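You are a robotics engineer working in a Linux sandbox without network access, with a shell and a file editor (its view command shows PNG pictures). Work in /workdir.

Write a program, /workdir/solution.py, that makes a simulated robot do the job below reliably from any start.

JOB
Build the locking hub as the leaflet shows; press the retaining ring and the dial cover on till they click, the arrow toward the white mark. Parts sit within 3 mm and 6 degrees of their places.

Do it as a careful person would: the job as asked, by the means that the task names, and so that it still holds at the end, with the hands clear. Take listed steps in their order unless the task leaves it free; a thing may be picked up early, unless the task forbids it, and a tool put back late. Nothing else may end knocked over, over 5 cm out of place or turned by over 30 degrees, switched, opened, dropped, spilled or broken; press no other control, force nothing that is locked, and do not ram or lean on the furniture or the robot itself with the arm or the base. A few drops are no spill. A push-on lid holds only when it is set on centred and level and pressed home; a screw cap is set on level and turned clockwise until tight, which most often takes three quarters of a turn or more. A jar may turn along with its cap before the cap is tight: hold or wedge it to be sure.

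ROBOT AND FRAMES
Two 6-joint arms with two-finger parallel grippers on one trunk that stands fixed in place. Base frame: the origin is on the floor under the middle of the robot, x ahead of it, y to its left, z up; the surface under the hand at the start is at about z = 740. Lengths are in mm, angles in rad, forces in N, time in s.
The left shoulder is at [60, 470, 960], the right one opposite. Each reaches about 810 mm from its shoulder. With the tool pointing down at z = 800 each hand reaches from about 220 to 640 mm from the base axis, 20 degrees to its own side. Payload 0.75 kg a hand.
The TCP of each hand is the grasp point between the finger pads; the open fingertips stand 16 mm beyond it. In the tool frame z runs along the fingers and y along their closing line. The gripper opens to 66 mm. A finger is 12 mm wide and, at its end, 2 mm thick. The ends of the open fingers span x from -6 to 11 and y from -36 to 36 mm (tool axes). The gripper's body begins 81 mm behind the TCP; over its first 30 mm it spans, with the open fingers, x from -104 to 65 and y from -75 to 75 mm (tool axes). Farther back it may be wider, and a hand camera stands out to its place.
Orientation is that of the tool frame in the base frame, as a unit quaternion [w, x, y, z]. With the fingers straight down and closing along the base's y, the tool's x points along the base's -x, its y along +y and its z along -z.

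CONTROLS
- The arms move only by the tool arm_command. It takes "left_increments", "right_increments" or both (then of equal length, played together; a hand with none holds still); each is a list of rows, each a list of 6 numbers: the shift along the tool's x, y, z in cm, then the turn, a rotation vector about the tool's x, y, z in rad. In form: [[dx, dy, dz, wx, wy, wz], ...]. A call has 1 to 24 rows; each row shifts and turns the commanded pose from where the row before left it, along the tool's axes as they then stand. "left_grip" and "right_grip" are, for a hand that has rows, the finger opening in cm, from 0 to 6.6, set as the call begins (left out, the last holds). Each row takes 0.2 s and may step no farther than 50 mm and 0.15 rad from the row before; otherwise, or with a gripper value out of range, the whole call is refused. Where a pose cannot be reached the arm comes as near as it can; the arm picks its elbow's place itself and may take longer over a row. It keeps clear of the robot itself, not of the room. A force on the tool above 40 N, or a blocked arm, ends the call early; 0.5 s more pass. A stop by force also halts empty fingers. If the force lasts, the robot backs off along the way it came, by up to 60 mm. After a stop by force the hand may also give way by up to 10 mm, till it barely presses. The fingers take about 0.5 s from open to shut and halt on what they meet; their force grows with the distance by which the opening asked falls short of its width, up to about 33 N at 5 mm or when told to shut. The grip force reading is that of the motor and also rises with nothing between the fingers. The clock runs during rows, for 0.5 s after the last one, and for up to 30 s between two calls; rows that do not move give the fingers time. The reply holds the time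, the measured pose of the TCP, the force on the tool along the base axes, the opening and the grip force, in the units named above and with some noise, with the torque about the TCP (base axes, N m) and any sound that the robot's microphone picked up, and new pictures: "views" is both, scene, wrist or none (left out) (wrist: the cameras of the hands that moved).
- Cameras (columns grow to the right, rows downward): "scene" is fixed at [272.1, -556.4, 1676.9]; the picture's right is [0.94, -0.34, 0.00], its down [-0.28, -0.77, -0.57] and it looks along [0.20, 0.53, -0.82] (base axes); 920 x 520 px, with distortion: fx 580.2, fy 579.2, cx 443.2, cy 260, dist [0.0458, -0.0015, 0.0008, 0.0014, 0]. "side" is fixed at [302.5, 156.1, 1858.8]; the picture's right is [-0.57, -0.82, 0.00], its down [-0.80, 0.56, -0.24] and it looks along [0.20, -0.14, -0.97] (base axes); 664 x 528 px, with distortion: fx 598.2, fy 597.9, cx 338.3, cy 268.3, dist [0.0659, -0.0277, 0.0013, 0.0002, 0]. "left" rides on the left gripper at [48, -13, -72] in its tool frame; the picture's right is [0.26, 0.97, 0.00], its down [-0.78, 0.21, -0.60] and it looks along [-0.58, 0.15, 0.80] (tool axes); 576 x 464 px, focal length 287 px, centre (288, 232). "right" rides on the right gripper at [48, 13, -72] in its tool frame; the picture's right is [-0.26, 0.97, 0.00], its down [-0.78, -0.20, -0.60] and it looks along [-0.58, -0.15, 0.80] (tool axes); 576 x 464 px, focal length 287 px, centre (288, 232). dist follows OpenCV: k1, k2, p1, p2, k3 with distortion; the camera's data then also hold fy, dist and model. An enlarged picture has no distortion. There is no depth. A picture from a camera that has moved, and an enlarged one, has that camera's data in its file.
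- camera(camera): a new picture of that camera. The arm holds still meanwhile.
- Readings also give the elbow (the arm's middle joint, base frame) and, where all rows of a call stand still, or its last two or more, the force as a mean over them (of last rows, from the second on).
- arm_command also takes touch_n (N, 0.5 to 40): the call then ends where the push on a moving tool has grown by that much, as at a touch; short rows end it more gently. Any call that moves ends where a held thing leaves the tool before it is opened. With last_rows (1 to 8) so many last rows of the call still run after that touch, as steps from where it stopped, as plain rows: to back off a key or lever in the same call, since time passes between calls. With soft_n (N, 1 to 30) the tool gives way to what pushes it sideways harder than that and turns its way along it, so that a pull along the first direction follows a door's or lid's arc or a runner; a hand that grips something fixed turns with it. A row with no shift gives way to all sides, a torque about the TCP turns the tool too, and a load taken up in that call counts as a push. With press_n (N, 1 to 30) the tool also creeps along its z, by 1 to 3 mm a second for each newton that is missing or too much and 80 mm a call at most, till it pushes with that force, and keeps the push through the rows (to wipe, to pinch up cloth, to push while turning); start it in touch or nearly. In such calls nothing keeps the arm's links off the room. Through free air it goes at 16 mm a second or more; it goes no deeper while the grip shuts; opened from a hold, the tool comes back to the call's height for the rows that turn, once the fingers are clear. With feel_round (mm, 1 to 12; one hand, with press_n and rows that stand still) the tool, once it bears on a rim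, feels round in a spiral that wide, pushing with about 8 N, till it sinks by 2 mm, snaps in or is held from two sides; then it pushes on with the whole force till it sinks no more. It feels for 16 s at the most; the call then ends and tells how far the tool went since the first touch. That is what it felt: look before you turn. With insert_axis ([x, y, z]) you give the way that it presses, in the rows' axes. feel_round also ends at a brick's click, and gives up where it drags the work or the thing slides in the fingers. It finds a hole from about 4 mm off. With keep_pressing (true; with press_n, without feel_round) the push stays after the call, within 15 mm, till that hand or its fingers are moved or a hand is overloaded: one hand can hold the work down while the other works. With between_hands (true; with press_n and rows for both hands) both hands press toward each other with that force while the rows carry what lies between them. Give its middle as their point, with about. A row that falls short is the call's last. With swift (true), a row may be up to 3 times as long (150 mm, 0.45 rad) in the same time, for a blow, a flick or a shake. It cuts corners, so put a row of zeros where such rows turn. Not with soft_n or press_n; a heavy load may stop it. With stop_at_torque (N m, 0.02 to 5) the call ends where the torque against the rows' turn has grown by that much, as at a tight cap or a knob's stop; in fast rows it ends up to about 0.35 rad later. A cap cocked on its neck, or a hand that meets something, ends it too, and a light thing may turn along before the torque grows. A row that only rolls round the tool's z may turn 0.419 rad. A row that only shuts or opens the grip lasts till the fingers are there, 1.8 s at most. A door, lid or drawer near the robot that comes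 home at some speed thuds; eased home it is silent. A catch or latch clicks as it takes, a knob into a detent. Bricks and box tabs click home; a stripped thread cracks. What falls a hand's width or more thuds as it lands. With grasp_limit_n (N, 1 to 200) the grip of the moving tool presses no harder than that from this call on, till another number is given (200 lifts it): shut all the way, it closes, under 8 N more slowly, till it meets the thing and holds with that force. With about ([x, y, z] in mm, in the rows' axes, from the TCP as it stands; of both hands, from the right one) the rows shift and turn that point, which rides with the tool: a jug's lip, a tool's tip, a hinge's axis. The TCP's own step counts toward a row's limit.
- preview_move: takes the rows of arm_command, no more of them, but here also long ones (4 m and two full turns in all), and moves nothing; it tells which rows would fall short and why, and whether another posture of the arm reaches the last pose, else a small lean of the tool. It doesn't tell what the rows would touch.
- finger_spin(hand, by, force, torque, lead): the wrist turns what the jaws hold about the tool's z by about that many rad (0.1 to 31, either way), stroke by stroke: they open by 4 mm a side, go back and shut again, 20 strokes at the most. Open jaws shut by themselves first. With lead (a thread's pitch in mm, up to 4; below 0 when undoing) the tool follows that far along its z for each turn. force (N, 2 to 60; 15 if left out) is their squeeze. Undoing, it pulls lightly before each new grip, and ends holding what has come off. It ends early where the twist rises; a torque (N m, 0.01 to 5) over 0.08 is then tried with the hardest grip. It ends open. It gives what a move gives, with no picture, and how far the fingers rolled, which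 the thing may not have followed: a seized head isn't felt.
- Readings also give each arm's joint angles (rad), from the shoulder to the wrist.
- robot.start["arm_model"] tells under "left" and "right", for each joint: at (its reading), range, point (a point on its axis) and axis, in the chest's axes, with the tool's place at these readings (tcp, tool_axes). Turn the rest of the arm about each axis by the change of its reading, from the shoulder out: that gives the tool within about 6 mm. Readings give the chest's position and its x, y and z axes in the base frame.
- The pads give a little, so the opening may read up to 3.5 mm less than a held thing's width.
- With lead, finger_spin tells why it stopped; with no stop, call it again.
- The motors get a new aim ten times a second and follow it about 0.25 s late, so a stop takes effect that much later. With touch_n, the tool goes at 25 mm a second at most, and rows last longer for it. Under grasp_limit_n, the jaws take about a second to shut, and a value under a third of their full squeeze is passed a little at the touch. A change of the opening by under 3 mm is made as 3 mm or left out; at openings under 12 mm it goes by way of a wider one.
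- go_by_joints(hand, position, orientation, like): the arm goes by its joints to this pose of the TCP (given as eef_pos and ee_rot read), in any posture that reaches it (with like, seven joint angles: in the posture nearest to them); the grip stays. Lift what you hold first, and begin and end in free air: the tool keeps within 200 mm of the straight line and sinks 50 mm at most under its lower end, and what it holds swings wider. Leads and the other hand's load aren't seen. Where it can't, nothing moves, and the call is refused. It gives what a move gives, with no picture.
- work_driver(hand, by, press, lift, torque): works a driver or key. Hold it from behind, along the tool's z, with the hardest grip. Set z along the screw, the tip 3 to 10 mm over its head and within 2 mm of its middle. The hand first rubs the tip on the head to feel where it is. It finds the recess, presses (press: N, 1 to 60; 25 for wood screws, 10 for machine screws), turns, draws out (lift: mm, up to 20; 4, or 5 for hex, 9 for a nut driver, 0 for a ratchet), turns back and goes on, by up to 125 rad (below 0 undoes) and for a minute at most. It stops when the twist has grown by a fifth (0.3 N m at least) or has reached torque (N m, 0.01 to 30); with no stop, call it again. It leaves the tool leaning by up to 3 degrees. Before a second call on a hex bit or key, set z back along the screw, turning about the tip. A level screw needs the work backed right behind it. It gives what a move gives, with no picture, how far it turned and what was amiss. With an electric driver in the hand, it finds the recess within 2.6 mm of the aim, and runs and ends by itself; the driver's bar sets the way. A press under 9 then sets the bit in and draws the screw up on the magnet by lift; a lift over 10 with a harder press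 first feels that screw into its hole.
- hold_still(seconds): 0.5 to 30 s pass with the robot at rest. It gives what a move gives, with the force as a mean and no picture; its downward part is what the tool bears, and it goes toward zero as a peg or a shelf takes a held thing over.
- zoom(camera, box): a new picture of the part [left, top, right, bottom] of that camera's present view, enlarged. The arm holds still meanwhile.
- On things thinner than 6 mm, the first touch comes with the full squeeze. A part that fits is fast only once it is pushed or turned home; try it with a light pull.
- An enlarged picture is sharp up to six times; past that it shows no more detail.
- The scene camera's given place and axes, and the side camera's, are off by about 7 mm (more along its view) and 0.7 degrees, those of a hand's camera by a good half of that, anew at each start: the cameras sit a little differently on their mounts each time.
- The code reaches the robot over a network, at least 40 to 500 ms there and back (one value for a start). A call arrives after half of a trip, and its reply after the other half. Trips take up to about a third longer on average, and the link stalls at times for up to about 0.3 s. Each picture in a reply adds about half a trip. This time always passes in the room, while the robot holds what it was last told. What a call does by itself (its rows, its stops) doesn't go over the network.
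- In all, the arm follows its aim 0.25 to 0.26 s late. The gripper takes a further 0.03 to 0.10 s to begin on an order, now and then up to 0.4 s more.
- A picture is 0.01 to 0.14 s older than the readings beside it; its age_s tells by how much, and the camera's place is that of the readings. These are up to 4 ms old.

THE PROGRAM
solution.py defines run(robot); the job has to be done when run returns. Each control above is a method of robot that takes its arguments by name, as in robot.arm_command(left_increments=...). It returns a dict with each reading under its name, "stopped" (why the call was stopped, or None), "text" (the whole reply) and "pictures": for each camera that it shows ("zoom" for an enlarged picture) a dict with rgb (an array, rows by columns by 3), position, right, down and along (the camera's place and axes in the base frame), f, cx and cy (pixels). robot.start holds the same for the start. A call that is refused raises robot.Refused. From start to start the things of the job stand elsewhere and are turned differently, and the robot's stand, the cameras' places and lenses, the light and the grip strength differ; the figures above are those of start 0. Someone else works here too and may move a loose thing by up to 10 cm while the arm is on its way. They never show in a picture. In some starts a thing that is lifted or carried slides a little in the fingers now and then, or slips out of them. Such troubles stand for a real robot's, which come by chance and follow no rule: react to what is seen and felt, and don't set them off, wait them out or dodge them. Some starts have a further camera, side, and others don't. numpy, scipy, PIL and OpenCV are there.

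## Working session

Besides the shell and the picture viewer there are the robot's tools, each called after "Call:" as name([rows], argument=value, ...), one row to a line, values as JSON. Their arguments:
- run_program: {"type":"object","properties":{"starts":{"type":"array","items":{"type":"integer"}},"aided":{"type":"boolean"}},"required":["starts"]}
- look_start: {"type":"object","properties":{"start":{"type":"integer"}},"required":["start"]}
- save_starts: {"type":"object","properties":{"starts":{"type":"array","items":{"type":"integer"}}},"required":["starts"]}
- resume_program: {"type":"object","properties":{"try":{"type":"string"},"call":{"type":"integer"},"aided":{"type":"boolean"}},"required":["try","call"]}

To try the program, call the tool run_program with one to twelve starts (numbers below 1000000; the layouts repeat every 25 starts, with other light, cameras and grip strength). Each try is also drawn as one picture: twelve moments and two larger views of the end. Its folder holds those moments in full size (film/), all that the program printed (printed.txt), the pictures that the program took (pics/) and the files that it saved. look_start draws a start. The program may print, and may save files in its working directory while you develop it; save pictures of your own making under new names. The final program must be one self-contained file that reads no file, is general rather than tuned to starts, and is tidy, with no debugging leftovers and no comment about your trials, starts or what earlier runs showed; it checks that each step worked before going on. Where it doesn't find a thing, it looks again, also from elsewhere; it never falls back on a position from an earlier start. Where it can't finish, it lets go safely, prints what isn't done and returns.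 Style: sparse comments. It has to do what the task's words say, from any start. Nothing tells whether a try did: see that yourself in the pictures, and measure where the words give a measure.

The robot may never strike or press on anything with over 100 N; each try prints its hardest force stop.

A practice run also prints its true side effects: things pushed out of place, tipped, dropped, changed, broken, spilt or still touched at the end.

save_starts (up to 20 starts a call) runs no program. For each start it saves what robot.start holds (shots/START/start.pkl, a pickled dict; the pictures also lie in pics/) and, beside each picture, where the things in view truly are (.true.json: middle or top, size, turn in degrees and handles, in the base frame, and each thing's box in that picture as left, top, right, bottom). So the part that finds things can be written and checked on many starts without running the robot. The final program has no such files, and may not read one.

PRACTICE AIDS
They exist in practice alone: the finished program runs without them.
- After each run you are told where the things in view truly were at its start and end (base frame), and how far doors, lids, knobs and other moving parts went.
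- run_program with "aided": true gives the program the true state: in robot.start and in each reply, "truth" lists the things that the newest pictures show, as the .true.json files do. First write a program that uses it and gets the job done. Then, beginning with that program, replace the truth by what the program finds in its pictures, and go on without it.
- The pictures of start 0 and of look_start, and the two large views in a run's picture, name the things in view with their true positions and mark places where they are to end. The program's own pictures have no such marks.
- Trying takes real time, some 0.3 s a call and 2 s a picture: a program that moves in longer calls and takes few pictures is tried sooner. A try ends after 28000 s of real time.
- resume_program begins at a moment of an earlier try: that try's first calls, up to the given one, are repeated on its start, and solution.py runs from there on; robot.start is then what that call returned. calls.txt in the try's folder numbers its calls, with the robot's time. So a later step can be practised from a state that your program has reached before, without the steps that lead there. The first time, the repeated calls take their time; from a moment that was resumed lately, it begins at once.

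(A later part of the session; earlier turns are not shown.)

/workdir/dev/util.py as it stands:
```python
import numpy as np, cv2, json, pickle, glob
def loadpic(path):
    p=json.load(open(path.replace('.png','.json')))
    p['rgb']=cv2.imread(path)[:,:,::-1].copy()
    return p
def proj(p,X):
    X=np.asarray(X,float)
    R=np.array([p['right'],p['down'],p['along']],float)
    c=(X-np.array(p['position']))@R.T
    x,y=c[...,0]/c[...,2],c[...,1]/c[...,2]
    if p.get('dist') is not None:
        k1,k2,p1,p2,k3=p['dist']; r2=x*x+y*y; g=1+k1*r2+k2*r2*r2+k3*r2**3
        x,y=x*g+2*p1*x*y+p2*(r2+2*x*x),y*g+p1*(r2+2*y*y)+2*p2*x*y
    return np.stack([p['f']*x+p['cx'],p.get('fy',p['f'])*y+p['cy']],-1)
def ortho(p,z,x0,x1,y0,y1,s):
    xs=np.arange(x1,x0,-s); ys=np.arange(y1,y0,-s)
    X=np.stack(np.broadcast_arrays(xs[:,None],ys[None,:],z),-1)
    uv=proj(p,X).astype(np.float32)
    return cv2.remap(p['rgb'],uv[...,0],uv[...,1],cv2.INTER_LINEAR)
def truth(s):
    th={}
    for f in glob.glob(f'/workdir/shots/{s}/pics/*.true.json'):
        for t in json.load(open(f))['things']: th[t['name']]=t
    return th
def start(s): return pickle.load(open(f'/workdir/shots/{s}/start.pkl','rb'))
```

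View /workdir/pics/m.png

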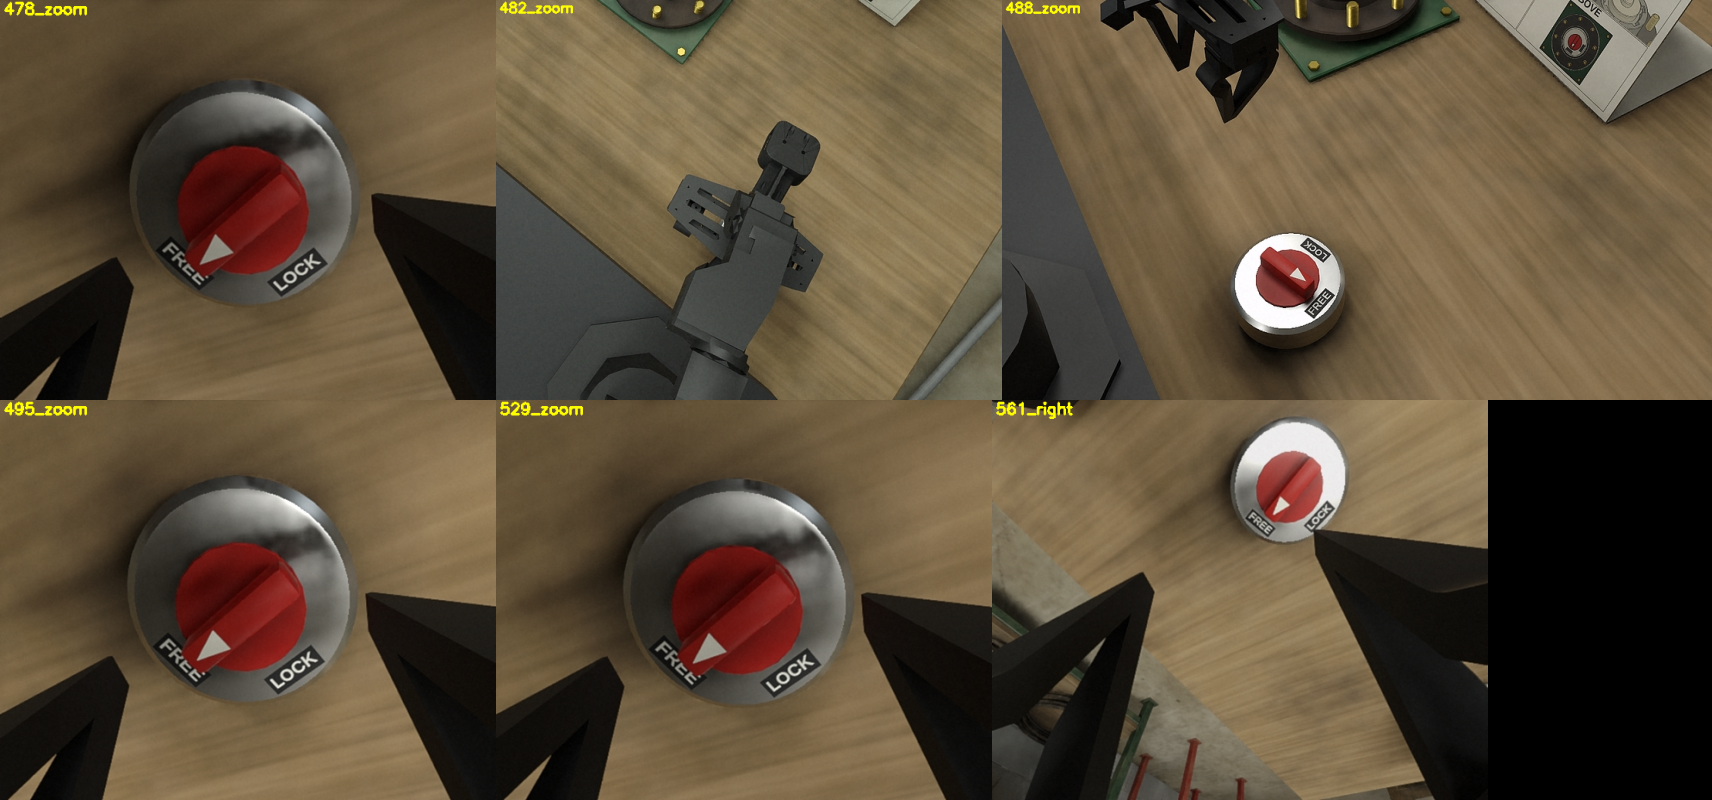

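```bash
cd /workdir/dev; ls; cat mk.sh; wc -l src/*; cat src/p5.py
```

```text
R.pkl
a1.py
a2.py
a3.py
a4.py
base0.py
base1.py
bias.py
brief.sh
c1.py
cfg.json
chk.py
covers.pkl
dbg.py
dims.py
drop.py
e.py
e10.py
e2.py
e3.py
e4.py
e5.py
e6.py
e7.py
e8.py
e9.py
ed.py
exp.py
k1.py
lib.py
m1.py
m2.py
m3.py
m4.py
m5.py
mk.sh
mont.py
prof
prof.py
res.sh
resume.txt
shape.py
src
src_bak_a
src_bak_b
src_bak_c
st.py
stats.py
stub.py
t1.py
t10.py
t11.py
t12.py
t13.py
t14.py
t15.py
t16.py
t17.py
t18.py
t19.py
t2.py
t20.py
t21.py
t22.py
t23.py
t24.py
t25.py
t26.py
t27.py
t28.py
t3.py
t4.py
t5.py
t6.py
t7.py
t8.py
t9.py
util.py
verb.py
vis.py
x1.py
x21.npy
x31.npy
x68.npy
x79.npy
x89.npy
x98.npy
xC.npy
#!/bin/sh
cd /workdir/dev; cat src/p*.py "$@" > ../solution.py
   61 src/p0.py
  128 src/p1.py
  369 src/p2.py
  131 src/p3.py
  214 src/p4.py
  487 src/p5.py
 1390 total


FIELDS = [(x, y) for x in (370, 630) for y in (-440, -100, 240)]
RETRIES = [(0, 0, 0), (0, 0, 0), (0.8, 0, 1.5), (-0.8, 0, -1.5), (0, 0.8, -1.5), (0, -0.8, 1.5)]
EASIEST_FIRST = (COVER, RETURN_SPRING, WASHER, RING, DIAL_SPRING, CUP, CLUTCH, GEAR)
SWINGS = (0, 0.5, -0.5)


class Scout(Planner):
    """Finds the hub and the parts."""

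    def __init__(self, robot):
        super().__init__({side: Hand(robot, side) for side in ('left', 'right')}, make_parts())
        self.robot, self.right = robot, self.hands['right']
        self.done = []
        self.camera_errors = {}

    def park(self, hand, aside=-0.1):
        home = hand.facing(hand.shoulder + (230, aside * hand.shoulder[1], 30), 0)
        if norm(hand.offset(home)) > 40:
            self.travel(hand, home)

    def use(self, hand):
        for other in self.hands.values():
            if other is not hand:
                self.park(other)

    def peer(self, hand, at, distance, swing=0.0):
        """Brings the open hand to where its camera looks down on a point."""
        lean = np.interp(norm(at[:2] - hand.shoulder[:2]), (400, 750), (-5 * DEG, 25 * DEG))
        self.use(hand)
        self.travel(hand, hand.facing(at, lean, swing) @ pose((12, 0, -distance)))
        if hand.width < 65:
            hand.grip(66)

    def fixed_views(self):
        """Views of the table from the fixed cameras, each with the middle of the field that it covers."""
        cameras = [name for name in ('side', 'scene') if name in self.robot.start['pictures']]
        for aside in (-0.1, 0.35):
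            for hand in self.hands.values():
                self.park(hand, aside)
            for name in cameras:
                whole = self.robot.start['pictures'][name]
                error, table, views = pose(self.camera_errors.get(name, (0, 0, 0))), table_colour(whole), []
                for x, y in FIELDS:
                    corners = [(x + u, y + v, TABLE + z) for u in (-170, 170) for v in (-210, 210) for z in (0, 50)]
                    picture = self.robot.zoom(camera=name, box=View(whole).box(corners))['pictures']['zoom']
                    views.append((View(picture, error, table), (x, y)))
                yield name, views

    def sweep(self, near=None):
        """Views of the table from the hands' cameras, row by row or outward from a place."""
        fields = [(x, y) for y in range(-520, 400, 150) for x in (360, 510, 660)]
        for x, y in fields if near is None else sorted(fields, key=lambda field: norm(near[:2, 3] - field)):
            hand = self.hands['left' if y > 0 else 'right']
            self.peer(hand, np.array([x - 60, y, TABLE]), 190)
            yield None, [(hand.look(), (x, y))]

    def genuine(self, view, shape, place):
        """Whether a find is the thing itself, and neither its picture on the leaflet nor something like it."""
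        if shape is CUP:
            face = view.colours(place, np.vstack([circle(radius, 0)[:, :3] for radius in (17, 22, 27)])).sum(1)
            if len(face) < 20 or np.percentile(face, 12) < 0.45 * np.percentile(face, 70):
                return False
        if shape is HUB or abs(apply(inv(self.hub), place[:3, 3])[:2]).max() < 125:
            return True
        if place[2, 3] < TABLE + shape.height - 20 or view.bare_share(shape, place) < 0.28:
            return False
        if shape in (RING, DIAL_SPRING):
            ring, spring = (view.locate(like, place, 6, (8, 8, 8, 0.12))[0] for like in (RING, DIAL_SPRING))
            return (ring > spring - 0.07) == (shape is RING)
        return True

    def spot(self, shape, height, views, taken=(), doubted=()):
        """The place of a shape in some views, if it shows there."""
        leads = [(fit, view, guess) for view, field in views
                 for fit, guess in view.scan(shape, np.r_[field, height], (150, 190))
                 if all(norm(guess[:2, 3] - place[:2, 3]) > radius for place, radius in taken)]
        best = 0.4 if shape.period else 0.53, None
        for _, view, guess in sorted(leads, key=lambda lead: -lead[0] / (1 + (lead[2][0, 3] > 720)))[:20]:
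            score, place = view.locate(shape, guess, 10, (5, 5, 3, 0.12))
            score -= 0.12 * sum(norm((place - other)[:2, 3]) < 20 for other in doubted)
            if score > best[0] and view.has_colour(shape, place) and self.genuine(view, shape, place):
                best = score, level(place)
            if best[0] > (0.55 if shape.period else 0.68):
                break
        return best[1]

    def rummage(self, part, view, field):
        """The place of a fallen part in a view, at any slant and on whatever it has come to lie."""
        shape, best = part.shape, (0.64, None)
        supports = np.vstack([self.posts(part), (*field, 2000, TABLE)])
        for guess in slants(pose((*field, TABLE + shape.height)), 0.45):
            for height in range(5, 100 if norm(self.hub[:2, 3] - field) < 220 else 30, 20):
                score, place = view.locate(shape, raised(guess, height), 125, (10, 10, 10, 0.2))
                score -= 0.12 * sum(norm((place - other)[:2, 3]) < 20 for other in part.doubted)
                if score > best[0] and clearance(shape.hull(place), supports) < 15:
                    if view.has_colour(shape, place) and self.genuine(view, shape, place):
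                        best = score, place
        return best[1]

    def survey(self, outlooks, wanted):
        """Looks for all that has no known place, until the wanted parts are found."""
        for camera, views in outlooks:
            if self.hub is None or camera and camera not in self.camera_errors:
                self.anchor(camera, views)
            if self.hub is None:
                continue
            for part in sorted(self.parts, key=lambda part: EASIEST_FIRST.index(part.shape)):
                if part.place is None:
                    taken = [(self.hub, 75)] + [(other.place, other.shape.radius) for other in self.others(part)]
                    height = TABLE + part.shape.height + (12 if part.shape.height < 6 else 3)
                    part.place = self.spot(part.shape, height, views, taken, part.doubted)
            if camera:
                self.map_board(views)
            if all(part.place is not None for part in wanted):
                return

    def find(self, part):
        self.survey(self.fixed_views(), [part])
        if part.place is None and part.let_go is None:
            self.survey(self.sweep(), [part])
        if part.place is None:
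            for _, views in self.sweep(part.let_go):
                part.place = self.rummage(part, *views[0])
                if part.place is not None:
                    return
            raise Failed(f'the {part.name} was not found')

    def anchor(self, camera, views):
        """Finds the hub, and by it the error of a fixed camera."""
        seen = self.spot(HUB, TABLE + 90, views)
        if seen is not None and self.hub is None:
            self.measure_hub(seen)
        if seen is not None and self.hub is not None and camera:
            self.camera_errors[camera] = (*(self.hub - seen)[:2, 3], 0)
            for view, _ in views:
                view.camera = pose(self.camera_errors[camera]) @ view.camera

    def map_board(self, views):
        posts = {tuple(post) for post in self.board}
        for view, field in views:
            image, known = view.plan(np.r_[field, TABLE + 10], (150, 180), 15)
            cells = np.argwhere(known & view.is_board(image))
            posts |= {(*(field + 15 * (cell - (10, 12))), 11, TABLE + 10) for cell in cells}
        self.board = np.array(sorted(posts)).reshape(-1, 4)

    def measure_hub(self, guess):
        """Finds the hub and its white mark from close by. The hub's x axis points at the mark."""
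        hand = self.right
        for swing in SWINGS:
            self.peer(hand, guess[:3, 3] - (12, 0, 0), 110, swing)
            view = hand.look()
            score, place = view.locate(HUB, level(guess), 60, (15, 15, 15, 0.1), heights=(0, 8, -8))
            if score > 0.55:
                guess = hand.level_by(place, view)
                marked = max((guess @ spin(turn) for turn in sixths(0)), key=lambda m: whiteness(view, m))
                if whiteness(view, marked) > 25:
                    self.hub, self.hub_sag = marked, hand.sag
                    return

    def stack(self):
        return [(part.shape, part.place) for part in self.done]

    def see_hub(self, view, hidden_by=(), least=0.45):
        """Measures the hub anew if enough of it is in sight."""
        shape = COVERED_HUB if any(other is COVER for other, _ in hidden_by) else STUDDED_HUB
        score, place = view.locate(shape, self.hub, 12, (5, 5, 5, 0.03), [*hidden_by, *self.stack()], turn=0.05)
        if score > least:
            self.hub = self.right.level_by(place, view)
            self.hub_sag = self.right.sag
        return score > least

    def seated(self, part):
        return self.hub @ pose((0, 0, part.seat), (0, 0, part.turns[0]))

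    def see(self, hand, part, reach, turn=None):
        """Measures a part where it lies."""
        if not hand.overlooks(part.place):
            return
        view = hand.look(part.shape.hull(part.place, reach))
        afresh, wide = turn is None, reach > 20
        x, y, z = apply(inv(part.place), view.eye)
        tilt_shows = afresh or np.hypot(x, y) > 0.4 * z
        spread = (12, 12, 12, 0.12 * tilt_shows) if wide else (4, 4, 4, 0.04 * tilt_shows)
        score, place = 0.0, part.place
        for guess in [part.place] + slants(level(part.place), 0.2) * afresh:
            if score < (0.6 if part.shape.period else 0.8):
                found = view.locate(part.shape, guess, reach, spread, turn=turn, heights=(0, 8, -8) if wide else (0,))
                score, place = found if found[0] > score else (score, place)
        likely = not afresh or ((score > 0.72 or view.has_colour(part.shape, place))
                                and self.genuine(view, part.shape, place))
        crowded = any(norm((other.place - place)[:3, 3]) < 25 for other in self.others(part))
        if score < (0.64 if crowded and afresh else 0.5) or not likely:
            part.doubted += [part.place] * afresh
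            part.place = None
            raise Again(f'the {part.name} is not where it was')
        if part.shape is COVER and afresh:
            place = view.locate(DIAL, place, 2, (0.3, 0.3, 0.3, 0.002))[1]
        place = hand.level_by(place, view) if tilt(place) < (7 if wide else 3) * DEG else place
        if part.shape in (WASHER, RING) and afresh:
            score, rails = view.locate(RAILS, raised(place, -part.shape.height), 3, (1, 1, 0.5, 0.005),
                                       [(part.shape, place)])
            part.ways = ACROSS_RAILS if score > 0.3 else ANY_WAY
            place = place @ spin(heading(inv(place) @ rails))
        part.place = place

    def see_neighbours(self, hand, part):
        for other in self.others(part):
            gap = norm((other.place - part.place)[:2, 3]) - other.shape.radius - part.shape.radius
            if other not in self.done and gap < 45:
                view = hand.look(other.shape.hull(other.place, 20))
                score, place = view.locate(other.shape, other.place, 20, (8, 8, 8, 0.1), [(part.shape, part.place)])
                other.place = place if score > 0.55 else other.place

    def see_held(self, hand, view):
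        part, grip = hand.held
        others = [(HUB, self.hub)] + self.stack()
        score, place = view.locate(part.shape, hand.at @ grip, 4, (2, 2, 2, 0.05), others, turn=0.06)
        if score < 0.6:
            for angle in (0, -0.2, 0.2, -0.4, 0.4):
                pivoted = hand.at @ pose((0, 0, 12), (0, angle, 0)) @ pose((0, 0, -12)) @ grip
                rival, there = view.locate(part.shape, pivoted, 10, (4, 4, 4, 0.1), others, turn=0.3)
                if rival - 0.12 > score:
                    score, place = rival - 0.12, there
        if score < 0.4:
            raise Again(f'the {part.name} has slipped')
        hand.held = part, inv(hand.at) @ place

    def see_seat(self, part):
        """Where a part lies in the hub, relative to its seat; None if it isn't seen there."""
        hand, part.place = self.right, None
        for swing in SWINGS:
            self.peer(hand, self.hub[:3, 3], 70 + max(0, part.seat), swing)
            view = hand.look((STUDDED_HUB if part.shape is COVER else HUB).hull(self.hub, 15))
            if not self.see_hub(view, [(part.shape, self.seated(part))]):
                continue
            others, best = [(HUB, self.hub)] + self.stack(), 0.55
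            for height in np.arange(0, part.entry - part.seat + 6, 5):
                guess = raised(self.seated(part), height)
                score, place = view.locate(part.shape, guess, 8, (3, 3, 3, 0.08), others, turn=0.1)
                if score > best and self.genuine(view, part.shape, place):
                    best, part.place = score, place
                if best > 0.7:
                    break
            if part.place is not None:
                return inv(self.seated(part)) @ part.place


class Job(Scout):
    def approach(self, part):
        """Looks at a part and brings a hand over it; gives the plan for it."""
        hand = self.plan(part)[0]
        self.peer(hand, part.place[:3, 3], 100)
        self.see(hand, part, 50)
        self.see_neighbours(hand, part)
        for _ in range(3):
            hand, grasp, spot = self.plan(part)
            if grasp is None:
                raise Failed(f'the {part.name} is out of reach')
            self.use(hand)
            if part.shape is COVER and spot is None:
                # The cover will hide the hub, so that is measured first in the same posture.
                self.travel(hand, raised(self.hub, part.entry + 10) @ grasp)
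                self.see_hub(hand.look(STUDDED_HUB.hull(self.hub)))
            expected = strain(hand, part.place @ grasp)
            back = np.interp(grasp[2, 0], (-0.8, -0.5), (45, 0))
            self.travel(hand, raised(part.place @ grasp, part.depth + 34 - back / 3) @ pose((0, 0, -back)))
            hand.grip(part.opening(grasp))
            self.see(hand, part, 45, 0.2)
            if strain(hand, part.place @ grasp) < expected + 8:
                break
        return hand, grasp, spot

    def pick(self, hand, part, grasp):
        def goal(height):
            return raised(part.place @ grasp, height)

        for _ in range(3):
            hand.move(goal(part.depth + 15))
            if hand.descend(goal(part.depth + 7)):
                self.see(hand, part, 7, 0.05)
                hand.descend(goal(0), part.depth, 0.6 if part.span(grasp) > 60 else 1.0)
                self.see(hand, part, 4, 0.05)
            too_high = -hand.offset(goal(0))[2]
            if too_high > -3.3:
                break
        if too_high < (6 if part.shape.height < 6 else 4):
            hand.held = part, inv(hand.at) @ part.place
            hand.grip(0)
            if hand.width > 1 and abs(hand.width + 1.5 - part.span(grasp)) < 3.5:
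                hand.rise(30)
                if hand.overlooks(hand.at @ hand.held[1]):
                    self.see_held(hand, hand.look(part.shape.hull(hand.at @ hand.held[1], 8)))
                return
            hand.release(part.opening(grasp))
        part.missed.append(hand.at[:3, 1])
        raise Again(f'the {part.name} was not gripped well')

    def put_down(self, hand, spot):
        part, grip = hand.held
        self.travel(hand, raised(spot, 40) @ inv(grip), raised(spot, 15) @ inv(grip))
        hand.descend(raised(spot, -20) @ inv(grip), firm=5)
        height = (hand.at @ grip - spot)[2, 3]
        if height > (12 if hand.overlooks(hand.at @ grip) else 22):
            self.board = np.vstack([self.board, (*spot[:2, 3], part.shape.radius, TABLE + height)])
            raise Again(f'there is no room for the {part.name}')
        hand.release(part.opening(inv(grip)))
        hand.rise(35)
        part.place, part.missed = level(part.place), []
        part.ways = ANY_WAY if part.ways is ACROSS_RAILS else part.ways

    def set_aside(self, hand):
        part, grip = hand.held
        posts = self.posts(part)
        spots = [pose((x, y, TABLE + part.shape.height), (0, 0, turn))
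                 for x, y in self.free_spots(part, posts) for turn in ANY_WAY]
        self.put_down(hand, min(spots, key=lambda spot: self.cost(hand, spot @ inv(grip), 66, posts)))

    def fetch(self, part):
        """Ends with the part in the right hand, held so that it can go in."""
        for _ in range(4):
            hand, grasp, spot = self.approach(part)
            self.pick(hand, part, grasp)
            if spot is None:
                return
            self.put_down(hand, spot)
        raise Again(f'the {part.name} was not brought to the hub')

    def watch(self):
        """Measures the hub and the held part in one picture; gives the part's pose in the hub's frame."""
        hand = self.right
        part, grip = hand.held
        covering = part.shape is COVER
        hub = circle(100, -40) if covering else circle(55, 0)
        view = hand.look(np.vstack([apply(self.hub, hub[:, :3]), part.shape.hull(hand.at @ grip, 5)]))
        self.see_held(hand, view)
        self.see_hub(view, [(part.shape, hand.at @ hand.held[1])], 0.68 if covering else 0.45)
        return inv(self.hub) @ hand.at @ hand.held[1]

    def insert(self, part):
        hand = self.right
        turn = self.best_turn(part, inv(hand.held[1]))[1]
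        hand.sag = self.hub_sag
        shift = np.eye(4)

        def goal(height):
            return self.hub @ pose((0, 0, height), (0, 0, turn)) @ shift @ inv(hand.held[1])

        self.travel(hand, goal(part.entry + 34))
        for x, y, twist in RETRIES:
            shift = pose((x, y, 0), (0, 0, twist * DEG))
            self.watch()
            if strain(hand, goal(part.entry)) > 40:
                break
            for _ in range(2):
                hand.move(goal(part.entry + 16))
                hand.descend(goal(part.entry + 7))
                self.watch()
                if norm(rotvec(inv(hand.at) @ goal(0))) < 2 * DEG:
                    break
            hand.descend(goal(part.release), part.entry - part.release, firm=7.5)
            now = self.watch()
            if now[2, 3] < part.release + 3 and tilt(now) < 8 * DEG:
                if part.shape is COVER:
                    self.press()
                hand.release(hand.width + 6)
                return hand.rise(35)
            hand.rise(part.entry + 30 - now[2, 3])
        raise Again(f'the {part.name} does not go in')

    def push(self, part):
        """Presses a part down with the fingertips."""
        hand = self.right
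        hand.grip(part.push)
        over = raised(self.hub, part.handle)
        grasp = min((part.grasp(way, lean) for way in ANY_WAY for lean in LEANS[LEANS >= 0]),
                    key=lambda g: strain(hand, raised(over, part.seat) @ g))
        tips = apply(grasp, [(x, 0, 16) for x in (-1.45, 8.1)])
        grasp = pose(-tips[tips[:, 2].argmin()]) @ grasp
        self.travel(hand, raised(over, max(0, (part.place - self.hub)[2, 3]) + 22) @ grasp)
        if part.shape is not COVER:
            self.see_hub(hand.look(HUB.hull(self.hub, 15)), [(part.shape, part.place)])
        hand.descend(raised(self.hub, part.handle + part.seat - 4) @ grasp, 10, firm=8)
        if part.clicks:
            self.press()
        hand.rise(35)

    def press(self):
        hand = self.right
        for force in (10, 15, 20, 24, 28, 31, 34, 35):
            if hand.reply['stopped']:
                return
            if hand.clicked:
                break
            hand.press(force)
        hand.press(8)

    def is_home(self, part):
        """Checks a part that is in the hub, and pushes it down if it sits too high."""
        if part.shape is RING and part.place is not None and not self.right.clicked:
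            self.push(part)
        for pushes in range(3):
            off = self.see_seat(part)
            if off is None or norm(off[:2, 3]) > 5:
                return False
            last = pushes == 2 or part.push is None
            level_with_seat = abs(off[2, 3]) < (3 if last else 2) and tilt(off) < (6 if last else 3) * DEG
            if level_with_seat and (self.right.clicked or not part.clicks):
                if part.shape is COVER and abs(heading(off)) > 6 * DEG:
                    raise Failed('the arrow does not point at the white mark')
                part.place = self.seated(part)
                return True
            if last:
                return False
            self.push(part)

    def recover(self):
        for hand in self.hands.values():
            if hand.tool[2, 3] < TABLE + 170:
                hand.rise(40)
            if hand.held:
                self.set_aside(hand)

    def fit(self, part):
        self.right.clicked = False
        for attempt in range(10):
            try:
                if attempt:
                    self.recover()
                if part.place is None and part.let_go is not None and norm((part.let_go - self.hub)[:2, 3]) < 80:
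                    if self.is_home(part):
                        return
                if part.place is None:
                    self.find(part)
                self.fetch(part)
                self.insert(part)
                if self.is_home(part):
                    return
                print(f'Trying again: the {part.name} is not home.')
            except Again as trouble:
                print(f'Trying again: {trouble}.')
        raise Failed(f'the {part.name} could not be fitted')

    def build(self):
        self.survey(self.fixed_views(), self.parts)
        if self.hub is None:
            self.survey(self.sweep(), self.parts)
        if self.hub is None:
            raise Failed('the hub and its white mark were not found')
        for part in self.parts[len(self.done):]:
            self.fit(part)
            self.done.append(part)

    def withdraw(self):
        """Sets down what is held and takes the hands away."""
        for _ in range(3):
            try:
                self.recover()
                for hand in self.hands.values():
                    self.park(hand)
                return
            except (Again, self.robot.Refused) as trouble:
                print(f'While withdrawing: {trouble}.')


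def whiteness(view, hub):
    """How much the white mark stands out on the hub's rim and side where this pose has it."""
    stripes = [[(r, 0, 0) for r in range(42, 48)]]
    if apply(inv(hub), view.eye)[0] > 60:
        stripes.append([(50, 0, -z) for z in range(3, 22, 2)])
    total = 0
    for stripe in stripes:
        colours = [view.colours(hub @ spin(angle), stripe) for angle in (0, 0.17, -0.17)]
        if min(map(len, colours)) > 2:
            middle, left, right = (np.median(c.min(1)) for c in colours)
            total += middle - max(left, right)
    return total


def run(robot):
    job = Job(robot)
    try:
        job.build()
    except (Failed, Again, robot.Refused) as trouble:
        print(f'Stopped: {trouble}. Not fitted:', ', '.join(part.name for part in job.parts[len(job.done):]))
    job.withdraw()
```

```bash
cd /workdir/dev; cat src/p2.py; cat lib.py; cat ../runs/060_start1019/printed.txt
```

```text
def circle(radius, z, at=(0, 0)):
    a = np.linspace(0, 2 * np.pi, int(8 + 2 * round(radius / 5) * 5), endpoint=False)
    c, s = np.cos(a), np.sin(a)
    return np.c_[at[0] + radius * c, at[1] + radius * s, z + 0 * a, -s, c, 0 * a, 0 * a]


def stroke(a, b, count):
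    along = np.subtract(b, a)
    t = np.linspace(0, 1, count + 2)[1:-1, None]
    return np.c_[a + t * along, np.tile(along / norm(along), (count, 1)), 0 * t]


def polyline(corners, z, count):
    return np.vstack([stroke((*a, z), (*b, z), count) for a, b in zip(corners, corners[1:])])


def toothed(root, tip, width, count, phase=0.0):
    h = width / 2
    foot, edge = np.sqrt(root ** 2 - h ** 2), np.arcsin(h / root)
    a = np.linspace(edge, 2 * np.pi / count - edge, 2 + 36 // count)[1:-1]
    tooth = np.vstack([polyline([(foot, -h), (tip, -h), (tip, h), (foot, h)], 0, 3),
                       np.c_[root * np.cos(a), root * np.sin(a), 0 * a, -np.sin(a), np.cos(a), 0 * a, 0 * a]])
    turns = [spin(phase + 2 * np.pi * k / count) for k in range(count)]
    return np.vstack([np.c_[apply(m, tooth[:, :3]), apply(m, tooth[:, 3:6]), tooth[:, 6]] for m in turns])


def bevelled(wall, size):
    """The top edge of a wall with a chamfer; the size is below zero for the wall of a hole."""
    outward = np.cross(wall[:, 3:6], UP)
    return np.c_[wall[:, :3] - size * outward, wall[:, 3:6] * np.sign(size), np.full(len(wall), abs(size))]


def around(radius, count, phase=0.0):
    return [(radius * np.cos(a), radius * np.sin(a)) for a in phase + np.arange(count) * 2 * np.pi / count]


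# Colours beside that of the table: log(red / green) and log(blue / green), and how much these vary.
GREY = (-0.12, 0.2), (0.07, 0.09)
BRASS = (0.03, -0.15), (0.25, 0.45)
GREEN = (-0.6, -0.24), (0.25, 0.2)
YELLOW = (0, -0.75), (0.12, 0.3)
RED = (1, 0.15), (0.4, 0.25)


class Shape:
    """Edges (point, tangent, chamfer) and a body of upright tubes (x, y, inner, outer, bottom, top).

    z = 0 is the top face, and the shape looks the same after a turn by its period."""

    def __init__(self, edges, tubes, period=0.0, tint=GREY):
        self.edges = np.vstack(edges)
        self.tubes = np.array(tubes, float)
        self.period, self.tint = period, np.array(tint)
        self.height = -self.tubes[:, 4].min()
        self.radius = (norm(self.tubes[:, :2], axis=1) + self.tubes[:, 3]).max()

    def hull(self, place, margin=0.0):
        """Points round the body."""
        heights = -self.height, self.tubes[:, 5].max()
        return apply(place, [(x, y, z) for x, y in around(self.radius + margin, 12) for z in heights])

    def hides(self, place, points, eye, margin):
        """Which points lie behind the body, seen from the eye."""
        p, e = apply(inv(place), points)[:, None], apply(inv(place), eye)
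        ray = e - p
        inner, outer, bottom, top = self.tubes[:, 2:].T
        first = np.maximum((bottom - margin - p[..., 2]) / ray[..., 2], 0)
        last = (top + margin - p[..., 2]) / ray[..., 2]
        start, run = p[..., :2] - self.tubes[:, :2], ray[..., :2]
        nearest = np.clip(-(start * run).sum(2) / (run * run).sum(2), first, last)
        a, b, c = (norm(start + t[..., None] * run, axis=2) for t in (first, last, nearest))
        return ((last > first) & (c < outer + margin) & (np.maximum(a, b) > inner - margin)).any(1)


def annulus(inner, outer, height, tint, inner_chamfer=0.1, outer_chamfer=0.1, foot=0.0):
    return Shape([bevelled(circle(outer, 0), outer_chamfer), bevelled(circle(inner, 0), -inner_chamfer),
                  circle(outer, foot + outer_chamfer - height), circle(inner, foot + inner_chamfer - height)],
                 [(0, 0, inner, outer, -height, 0)], tint=tint)


STUDS = around(81.1, 8, 22.5 * DEG)
HUB = Shape([bevelled(circle(50, 0), 0.85), bevelled(toothed(37.9, 43.45, 13, 6, 30 * DEG), -0.85), circle(50, -32.2),
             bevelled(circle(12.7, 3.5), 1.1)], [(0, 0, 37.9, 50, -33, 0), (0, 0, 0, 12.7, -33, 3.5)], 60 * DEG)
STUD_EDGES = np.vstack([bevelled(circle(6.8, -23, at), 1.8) for at in STUDS])
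STUDDED_HUB = Shape([HUB.edges, STUD_EDGES], [*HUB.tubes] + [(x, y, 0, 6.8, -56, -24) for x, y in STUDS], np.pi)
COVERED_HUB = Shape([STUD_EDGES, circle(50, -32.2), circle(96.6, -55.7)], STUDDED_HUB.tubes, np.pi)
WASHER = annulus(16.25, 27, 4, BRASS, 0.8)
GEAR = Shape([bevelled(toothed(22.25, 25.85, 5.1, 12), 0.7), bevelled(toothed(13.2, 15.9, 7.1, 6), -0.7)],
             [(0, 0, 13, 25.5, -26, 0)], 60 * DEG)
RING = annulus(13.1, 20, 5, BRASS, 0.8, 0.3)
RETURN_SPRING = annulus(29, 31.5, 14, GREEN, foot=0.8)
CLUTCH = Shape([bevelled(toothed(37.25, 42.5, 11.65, 6), 0.7), bevelled(toothed(22.75, 26.35, 6.5, 12), -0.7)],
               [(0, 0, 22.7, 37.3, -12, 0)] + [(x, y, 0, 6.2, -12, 0) for x, y in around(37.5, 6)], 60 * DEG)
CUP = Shape([bevelled(circle(31, 0), 0.5), circle(31, -15.2), bevelled(circle(11.9, 10.3), 1.5)],
            [(0, 0, 0, 31, -16, 0), (0, 0, 0, 11.9, 0, 9)])
DIAL_SPRING = annulus(13, 15, 12, YELLOW, foot=0.6)
DIAL = Shape([polyline([(26.1, 6.2), (-26.1, 6.2), (-26.1, -6.2), (26.1, -6.2), (26.1, 6.2)], 18.1, 10),
              polyline([(8, 5), (8, -5), (22.5, 0), (8, 5)], 18.1, 7)],
             [(x, 0, 0, 6.4, 0, 18) for x in range(-21, 22, 7)], 2 * np.pi)
COVER = Shape([circle(46, 0), circle(50, -3), circle(50, -26.8), circle(27.7, 0.3), DIAL.edges],
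              [(0, 0, 0, 50, -27, -3), (0, 0, 0, 46, -4, 0), (0, 0, 0, 27.3, 0, 3), (0, 0, 0, 37, -34, -27),
               *DIAL.tubes], np.pi, RED)
RAILS = Shape([bevelled(polyline([(-30, y - 4), (30, y - 4), (30, y + 4), (-30, y + 4), (-30, y - 4)], 0, 12), 0.8)
               for y in (-13, 13)],
              [(x, y, 0, 4, -10, 0) for x in range(-26, 27, 13) for y in (-13, 13)], np.pi)


def finger(side, width, depth):
    """Corners of a finger's section at a depth behind its tip, in the tool frame."""
    return [(x, side * (width / 2 + y), 16 - depth) for x in (-1.45 - 0.326 * depth, 8.1 + 0.2 * depth)
            for y in (0, 2 + 0.45 * depth)]


class View:
    """A picture with its camera; finds shapes in it by their edges."""

    def __init__(self, picture, correction=np.eye(4), table=None):
        self.image = picture['rgb'].astype(np.float32)
        axes = np.c_[picture['right'], picture['down'], picture['along']]
        self.camera = correction @ pose(picture['position'], rotvec(axes))
        self.focal = np.array([picture['f'], picture.get('fy', picture['f'])])
        self.centre = np.array([picture['cx'], picture['cy']]) - 0.5
        self.distortion = picture.get('dist')
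        self.clear = np.ones(self.image.shape[:2], np.uint8)
        self.table, self.cache = table, {}

    @property
    def eye(self):
        return self.camera[:3, 3]

    def project(self, points):
        c = (points - self.eye) @ self.camera[:3, :3]
        xy = np.clip(c[..., :2] / np.maximum(c[..., 2:], 1), -9, 9)
        if self.distortion is not None:
            r2 = np.minimum((xy ** 2).sum(-1, keepdims=True), 1.5)
            xy = xy * (1 + self.distortion[0] * r2 + self.distortion[1] * r2 ** 2)
        return xy * self.focal + self.centre

    def sample(self, image, pixels):
        pixels = pixels.astype(np.float32)
        return cv2.remap(image, pixels.reshape(len(pixels), -1, 2), None, cv2.INTER_LINEAR,
                         borderMode=cv2.BORDER_REPLICATE).reshape(pixels.shape[:-1] + image.shape[2:])

    def open_at(self, pixels):
        size = np.array(self.clear.shape[::-1])
        inside = ((pixels > 2) & (pixels < size - 3)).all(-1)
        u, v = np.moveaxis(np.clip(pixels, 0, size - 1).astype(int), -1, 0)
        return inside & (self.clear[v, u] > 0)

    def box(self, points):
        """A box for an enlarged picture that holds the points."""
        size = np.array(self.clear.shape[::-1])
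        pixels = np.clip(self.project(np.asarray(points)), 0, size)
        half = size / 2 * np.clip((np.ptp(pixels, axis=0) / size).max(), 0.17, 1)
        middle = np.clip((pixels.max(0) + pixels.min(0)) / 2, half, size - half)
        return [int(x) for x in (*(middle - half), *(middle + half))]

    def mask_fingers(self, hand, width):
        for side in (-1, 1):
            corners = self.project(apply(hand, finger(side, width, -1) + finger(side, width, 70)))
            hull = cv2.convexHull(corners.astype(np.int32))
            cv2.fillConvexPoly(self.clear, hull, 0)
            cv2.polylines(self.clear, [hull], True, 0, int(self.focal[0] / 40) + 1)

    def shown(self, shape, place, others=()):
        """The edges of a shape that are in sight."""
        points = apply(place, shape.edges[:, :3])
        seen = self.open_at(self.project(points)) & ~shape.hides(place, points, self.eye, -0.25)
        for other, at in others:
            seen &= ~other.hides(at, points, self.eye, 0.8)
        return seen

    def trace(self, edges, place):
        """Where edges lie in the picture, their normals there, and how wide their chamfers show along these."""
        points, tangents = edges[:, :3], edges[:, 3:6]
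        outward = np.cross(tangents, UP)
        pixels = self.project(apply(place, points))
        along = self.project(apply(place, points + 0.1 * tangents)) - pixels
        normals = along[:, ::-1] * [1, -1] / (norm(along, axis=1, keepdims=True) + 1e-9)
        foot = self.project(apply(place, points + edges[:, 6:] * (outward - UP))) - pixels
        facing = ((apply(inv(place), self.eye) - points) * (outward + UP)).sum(1) > 0
        return pixels, normals, (foot * normals).sum(1) * facing

    def scale(self, place):
        return self.focal[0] / norm(place[:3, 3] - self.eye)

    def blurred(self, sigma):
        octaves = round(3 * np.log2(max(sigma, 0.7) / 0.7)) / 3
        if octaves not in self.cache:
            self.cache[octaves] = cv2.GaussianBlur(self.image, (0, 0), 0.7 * 2 ** octaves)
        return self.cache[octaves]

    def likeness(self, shape, colours):
        return np.exp(-(((chroma(colours) - self.table - shape.tint[0]) / shape.tint[1]) ** 2).sum(-1) / 2)

    def colours(self, place, points):
        """The colours at those points that are in the picture."""
        pixels = self.project(apply(place, points))
        return self.sample(self.blurred(0.7), pixels)[self.open_at(pixels)]

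    def has_colour(self, shape, place):
        likeness = self.likeness(shape, self.colours(place, circle(shape.tubes[0, 2:4].mean(), 0)[:, :3]))
        return likeness.sum() > 0.12 * len(likeness)

    def is_board(self, colours):
        red, blue = np.moveaxis(chroma(colours) - self.table, -1, 0)
        return (red < -0.3) & (blue > 0.5) & (colours[..., 2] > 30)

    def bare_share(self, shape, place):
        """How much of what lies close round a shape is table or parts board."""
        points = np.vstack([circle(shape.radius + gap, -shape.height)[:, :3] for gap in (6, 13)])
        colours = self.colours(place, points[~shape.hides(place, apply(place, points), self.eye, 2)])
        return ((abs(chroma(colours) - self.table).max(-1) < 0.16) | self.is_board(colours)).sum() / (len(colours) + 1)

    def score(self, shape, place, others=()):
        """From 0 to 1: how well the picture's edges follow those of the shape."""
        edges = shape.edges[self.shown(shape, place, others)]
        if len(edges) < min(0.15 * len(shape.edges), 30):
            return 0.0
        pixels, normals, band = self.trace(edges, place)
        pixels = np.stack([pixels, pixels + band[:, None] * normals], 1)
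        step = max(1.0, 0.35 * self.scale(place))
        image = self.blurred(step * 0.8)
        across, along = (((self.sample(image, pixels + step * d) - self.sample(image, pixels - step * d)) ** 2).sum(2)
                         for d in (normals[:, None], normals[:, None, ::-1] * [1, -1]))
        merit = (across - along) / (across + along + 12 ** 2)
        return merit[np.arange(len(edges)), (across + along).argmax(1)].sum() / (len(edges) + 8)

    def nearest_edges(self, pixels, normals, band, reach):
        """Along each normal, where the clearest edge near the expected one is, and how clear it is."""
        offsets = band[:, None] / 2 + (reach + abs(band[:, None]) / 2) * np.linspace(-1, 1, 41)
        line = pixels[:, None] + offsets[..., None] * normals[:, None]
        sigma = max(reach / 7, 0.7)
        slope = norm(np.gradient(self.sample(self.blurred(sigma), line), axis=1), axis=2)
        slope *= self.open_at(line) * sigma / (offsets[:, 1:2] - offsets[:, :1])
        beyond = np.maximum(abs(offsets - band[:, None] / 2) - abs(band[:, None]) / 2, 0)
        crest = np.pad((slope[:, 1:-1] >= slope[:, 2:]) & (slope[:, 1:-1] > slope[:, :-2]), ((0, 0), (1, 1)))
        best = np.arange(len(line)), (crest * slope * np.exp(-(beyond / reach) ** 2)).argmax(1)
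        return line[best], np.minimum((crest * slope)[best] / 6, 1)

    def refine(self, shape, place, spread, ranges, others=()):
        """Draws a shape onto the nearest edges. spread: how far place (x, y, z), tilt (x, y) and turn may be off."""
        prior, spread = place, np.array(spread, float)
        for reach in ranges:
            edges = shape.edges[self.shown(shape, place, others)]
            if len(edges) < 12:
                break
            scale = self.scale(place)
            reach = max(reach * scale, 1.5)
            pixels, normals, band = self.trace(edges, place)
            targets, weight = self.nearest_edges(pixels, normals, band, reach)
            soft = max(reach / 6, 0.12 * scale, 0.3)

            def misfit(m):
                return ((targets - self.project(apply(m, edges[:, :3]))) * normals).sum(1) / soft

            for _ in range(3):
                r = misfit(place)
                jacobian = np.array([(misfit(stepped(place, d)) - r) / 1e-3 for d in np.eye(6) * 1e-3]).T * spread
                r = off_bevel(r, band / soft, max(reach / 3, 1.5) / soft)
                w = weight / (1 + (r / 2) ** 2) / 6
                off = np.r_[place[:3, 3] - prior[:3, 3], rotvec(place @ inv(prior))] / np.maximum(spread, 1e-9)
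                step = np.linalg.solve(jacobian.T * w @ jacobian + np.eye(6), jacobian.T * w @ r + off * (spread > 0))
                place = stepped(place, -step * spread)
        return place

    def locate(self, shape, guess, reach, spread, others=(), turn=None, heights=(0,)):
        """The best place of a shape near a guess, and its score."""
        best = 0.0, guess
        spread = (*spread[:3], spread[3], spread[3], 0.1 * (shape.period > 0))
        for cell in np.unique(np.maximum((0.7, 1.5), max(0.8 / self.scale(guess), reach / 70))):
            for height in heights:
                for place in self.search(shape, raised(guess, height), reach, cell, others, turn):
                    place = self.refine(shape, place, spread, (3.5 * cell, 2.5 * cell, 1.7 * cell), others)
                    if self.score(shape, place, others) > max(best[0] - 0.25, 0.15):
                        place = self.refine(shape, place, spread, (1.5, 1, 0.7, 0.5, 0.4), others)
                        best = max(best, (self.score(shape, place, others), place), key=lambda found: found[0])
                if best[0] > 0.7:
                    return best
        return best

    def plan(self, centre, reach, cell):
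        """The picture as seen from above on the level plane through a centre, and where it is known."""
        x, y = (np.arange(-int(r / cell), int(r / cell) + 1) * cell for r in reach)
        pixels = self.project(centre + np.stack(np.broadcast_arrays(x[:, None], y, 0), -1))
        image = self.blurred(0.4 * cell * self.scale(pose(centre)))
        return self.sample(image, pixels), self.open_at(pixels)

    def scan(self, shape, centre, reach, cell=1.5):
        """Places in a wide level field that have the round outline and the colour of a shape, the likeliest first."""
        image, known = self.plan(centre, np.add(reach, shape.radius), cell)
        span = np.arange(-int(shape.radius / cell) - 2, int(shape.radius / cell) + 3) * cell
        z = span[:, None] + 1j * span
        walls = shape.tubes[0, 2:4]
        outline = sum(np.exp(-((abs(z) - radius) / cell) ** 2) for radius in walls if radius)
        face = np.exp(-((abs(z) - walls.mean()) / cell) ** 2)
        outline = outline / outline.sum() * np.exp(2j * np.angle(z))
        field = direction_field(image, known)
        fit = cv2.filter2D(field[..., 0], -1, outline.real) + cv2.filter2D(field[..., 1], -1, outline.imag)
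        fit *= cv2.filter2D(cv2.dilate(self.likeness(shape, image) * known, np.ones((3, 3))), -1, face / face.sum())
        middle = (np.array(fit.shape) - 1) / 2
        return [(fit[peak], pose(centre + (*(cell * (peak - middle)), 0)))
                for peak in peaks(fit, 12, 21) if fit[peak] > 0.04]

    def search(self, shape, place, reach, cell, others=(), turn=None):
        """The likeliest places of a shape within reach of a guess, shifted level and turned."""
        count = int(reach / cell)
        rim = int((shape.radius + 1.5 * shape.height) / cell) + 2
        image, known = self.plan(place[:3, 3], [(count + rim + 0.5) * cell] * 2, cell)
        field = direction_field(image, known)
        step = 2 * cell / shape.radius
        turn = shape.period / 2 if turn is None else min(turn, shape.period / 2)
        best, angles = np.full((2 * count + 1,) * 2, -1.0), np.zeros((2 * count + 1,) * 2)
        for angle in np.arange(-int(turn / step), int(turn / step) + 1) * step:
            m = place @ spin(angle)
            edges = shape.edges[self.shown(shape, m, others)]
            a, b = (apply(m, edges[:, :3] + ahead * edges[:, 3:6]) - self.eye for ahead in (0, 0.1))
            a, b = ((v * (place[2, 3] - self.eye[2]) / v[:, 2:] + self.eye - place[:3, 3])[:, :2] for v in (a, b))
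            total = np.zeros(best.shape, np.float32)
            cells = np.clip(np.round(a / cell).astype(int) + rim, 0, 2 * rim)
            for (i, j), twice in zip(cells, 2 * np.arctan2(*(b - a).T[::-1])):
                window = field[i:i + 2 * count + 1, j:j + 2 * count + 1]
                total -= window @ np.float32([np.cos(twice), np.sin(twice)])
            total /= len(edges) + 8
            angles[total > best], best = angle, np.maximum(best, total)
        return [pose(((i - count) * cell, (j - count) * cell, 0)) @ place @ spin(angles[i, j])
                for i, j in peaks(best, 3, 5)]


def chroma(colours):
    logs = np.log(colours + 8)
    return logs[..., ::2] - logs[..., 1:2]


def table_colour(picture):
    image, known = View(picture).plan(np.array([500, -100, TABLE]), (220, 480), 5)
    return chroma(np.median(image[known & (image[..., 0] > 1.1 * image[..., 2]) & (image[..., 0] > 50)], axis=0))


def off_bevel(offset, band, blur):
    """Offsets from the nearer edge of a chamfer, or from its middle where the two blur into one."""
    nearer = np.where(abs(offset - band) < abs(offset), offset - band, offset)
    return np.where(abs(band) > blur, nearer, offset - band / 2)


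def stepped(place, step):
    m = pose(turn=step[3:]) @ place
    m[:3, 3] = place[:3, 3] + step[:3]
    return m


def slants(place, angle):
    """A place, and the same leaning each way."""
    return [place] + [stepped(place, (0, 0, 0, x, y, 0)) for x, y in around(angle, 6)]


def direction_field(image, known):
    """Per cell, the doubled angle of the colour gradient as a vector that is long at clear edges."""
    gx, gy = cv2.Sobel(image, -1, 0, 1) / 4, cv2.Sobel(image, -1, 1, 0) / 4
    xx, yy, xy = (gx * gx).sum(2), (gy * gy).sum(2), (gx * gy).sum(2)
    known = cv2.erode(known.astype(np.uint8), np.ones((3, 3)))
    return cv2.GaussianBlur(np.dstack([xx - yy, 2 * xy]) * (known / (xx + yy + 20 ** 2))[..., None], (0, 0), 0.8)


def peaks(values, keep, apart):
    i, j = np.nonzero(values >= cv2.dilate(values, np.ones((apart, apart))))
    return [(i[k], j[k]) for k in np.argsort(-values[i, j])[:keep]]

import glob,os,sys,time
sys.path.insert(0,'/workdir/dev')
from util import loadpic,truth,start,json,pickle
for _f in sorted(glob.glob('/workdir/dev/src/p*.py')): exec(compile(open(_f).read(),_f,'exec'))
np.set_printoptions(precision=2,suppress=True,linewidth=170)
def draw(v,items,k=1.0,text=''):
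    im=cv2.resize(np.clip(v.image,0,255).astype(np.uint8)[:,:,::-1],None,fx=k,fy=k,interpolation=cv2.INTER_CUBIC).copy()
    for n,(sh,pl,oth) in enumerate(items):
        for u in v.project(apply(pl,sh.edges[v.shown(sh,pl,oth),:3])): cv2.circle(im,tuple((((u+.5)*k-.5)*16).astype(int)),16,[(255,0,255),(255,255,0),(0,0,255)][n%3],-1,cv2.LINE_AA,4)
    cv2.putText(im,text,(4,16),0,.5,(0,0,0),3);cv2.putText(im,text,(4,16),0,.5,(255,255,255),1)
    return im
def sheet(ims,cols,h=330,out='/workdir/pics/m.png'):
    ims=[cv2.resize(i,(int(i.shape[1]*h/i.shape[0]),h),interpolation=cv2.INTER_AREA) for i in ims]
    rows=[np.hstack(ims[i:i+cols]) for i in range(0,len(ims),cols)];W=max(r.shape[1] for r in rows)
    cv2.imwrite(out,np.vstack([np.pad(r,((0,0),(0,W-r.shape[1]),(0,0))) for r in rows]))
Trying again: the retaining ring is not where it was.
Trying again: the dial cover is not where it was.
Trying again: the dial cover is not where it was.
Trying again: the dial cover is not where it was.
Trying again: the dial cover is not where it was.
Stopped: the dial cover was not found. Not fitted: dial cover
```

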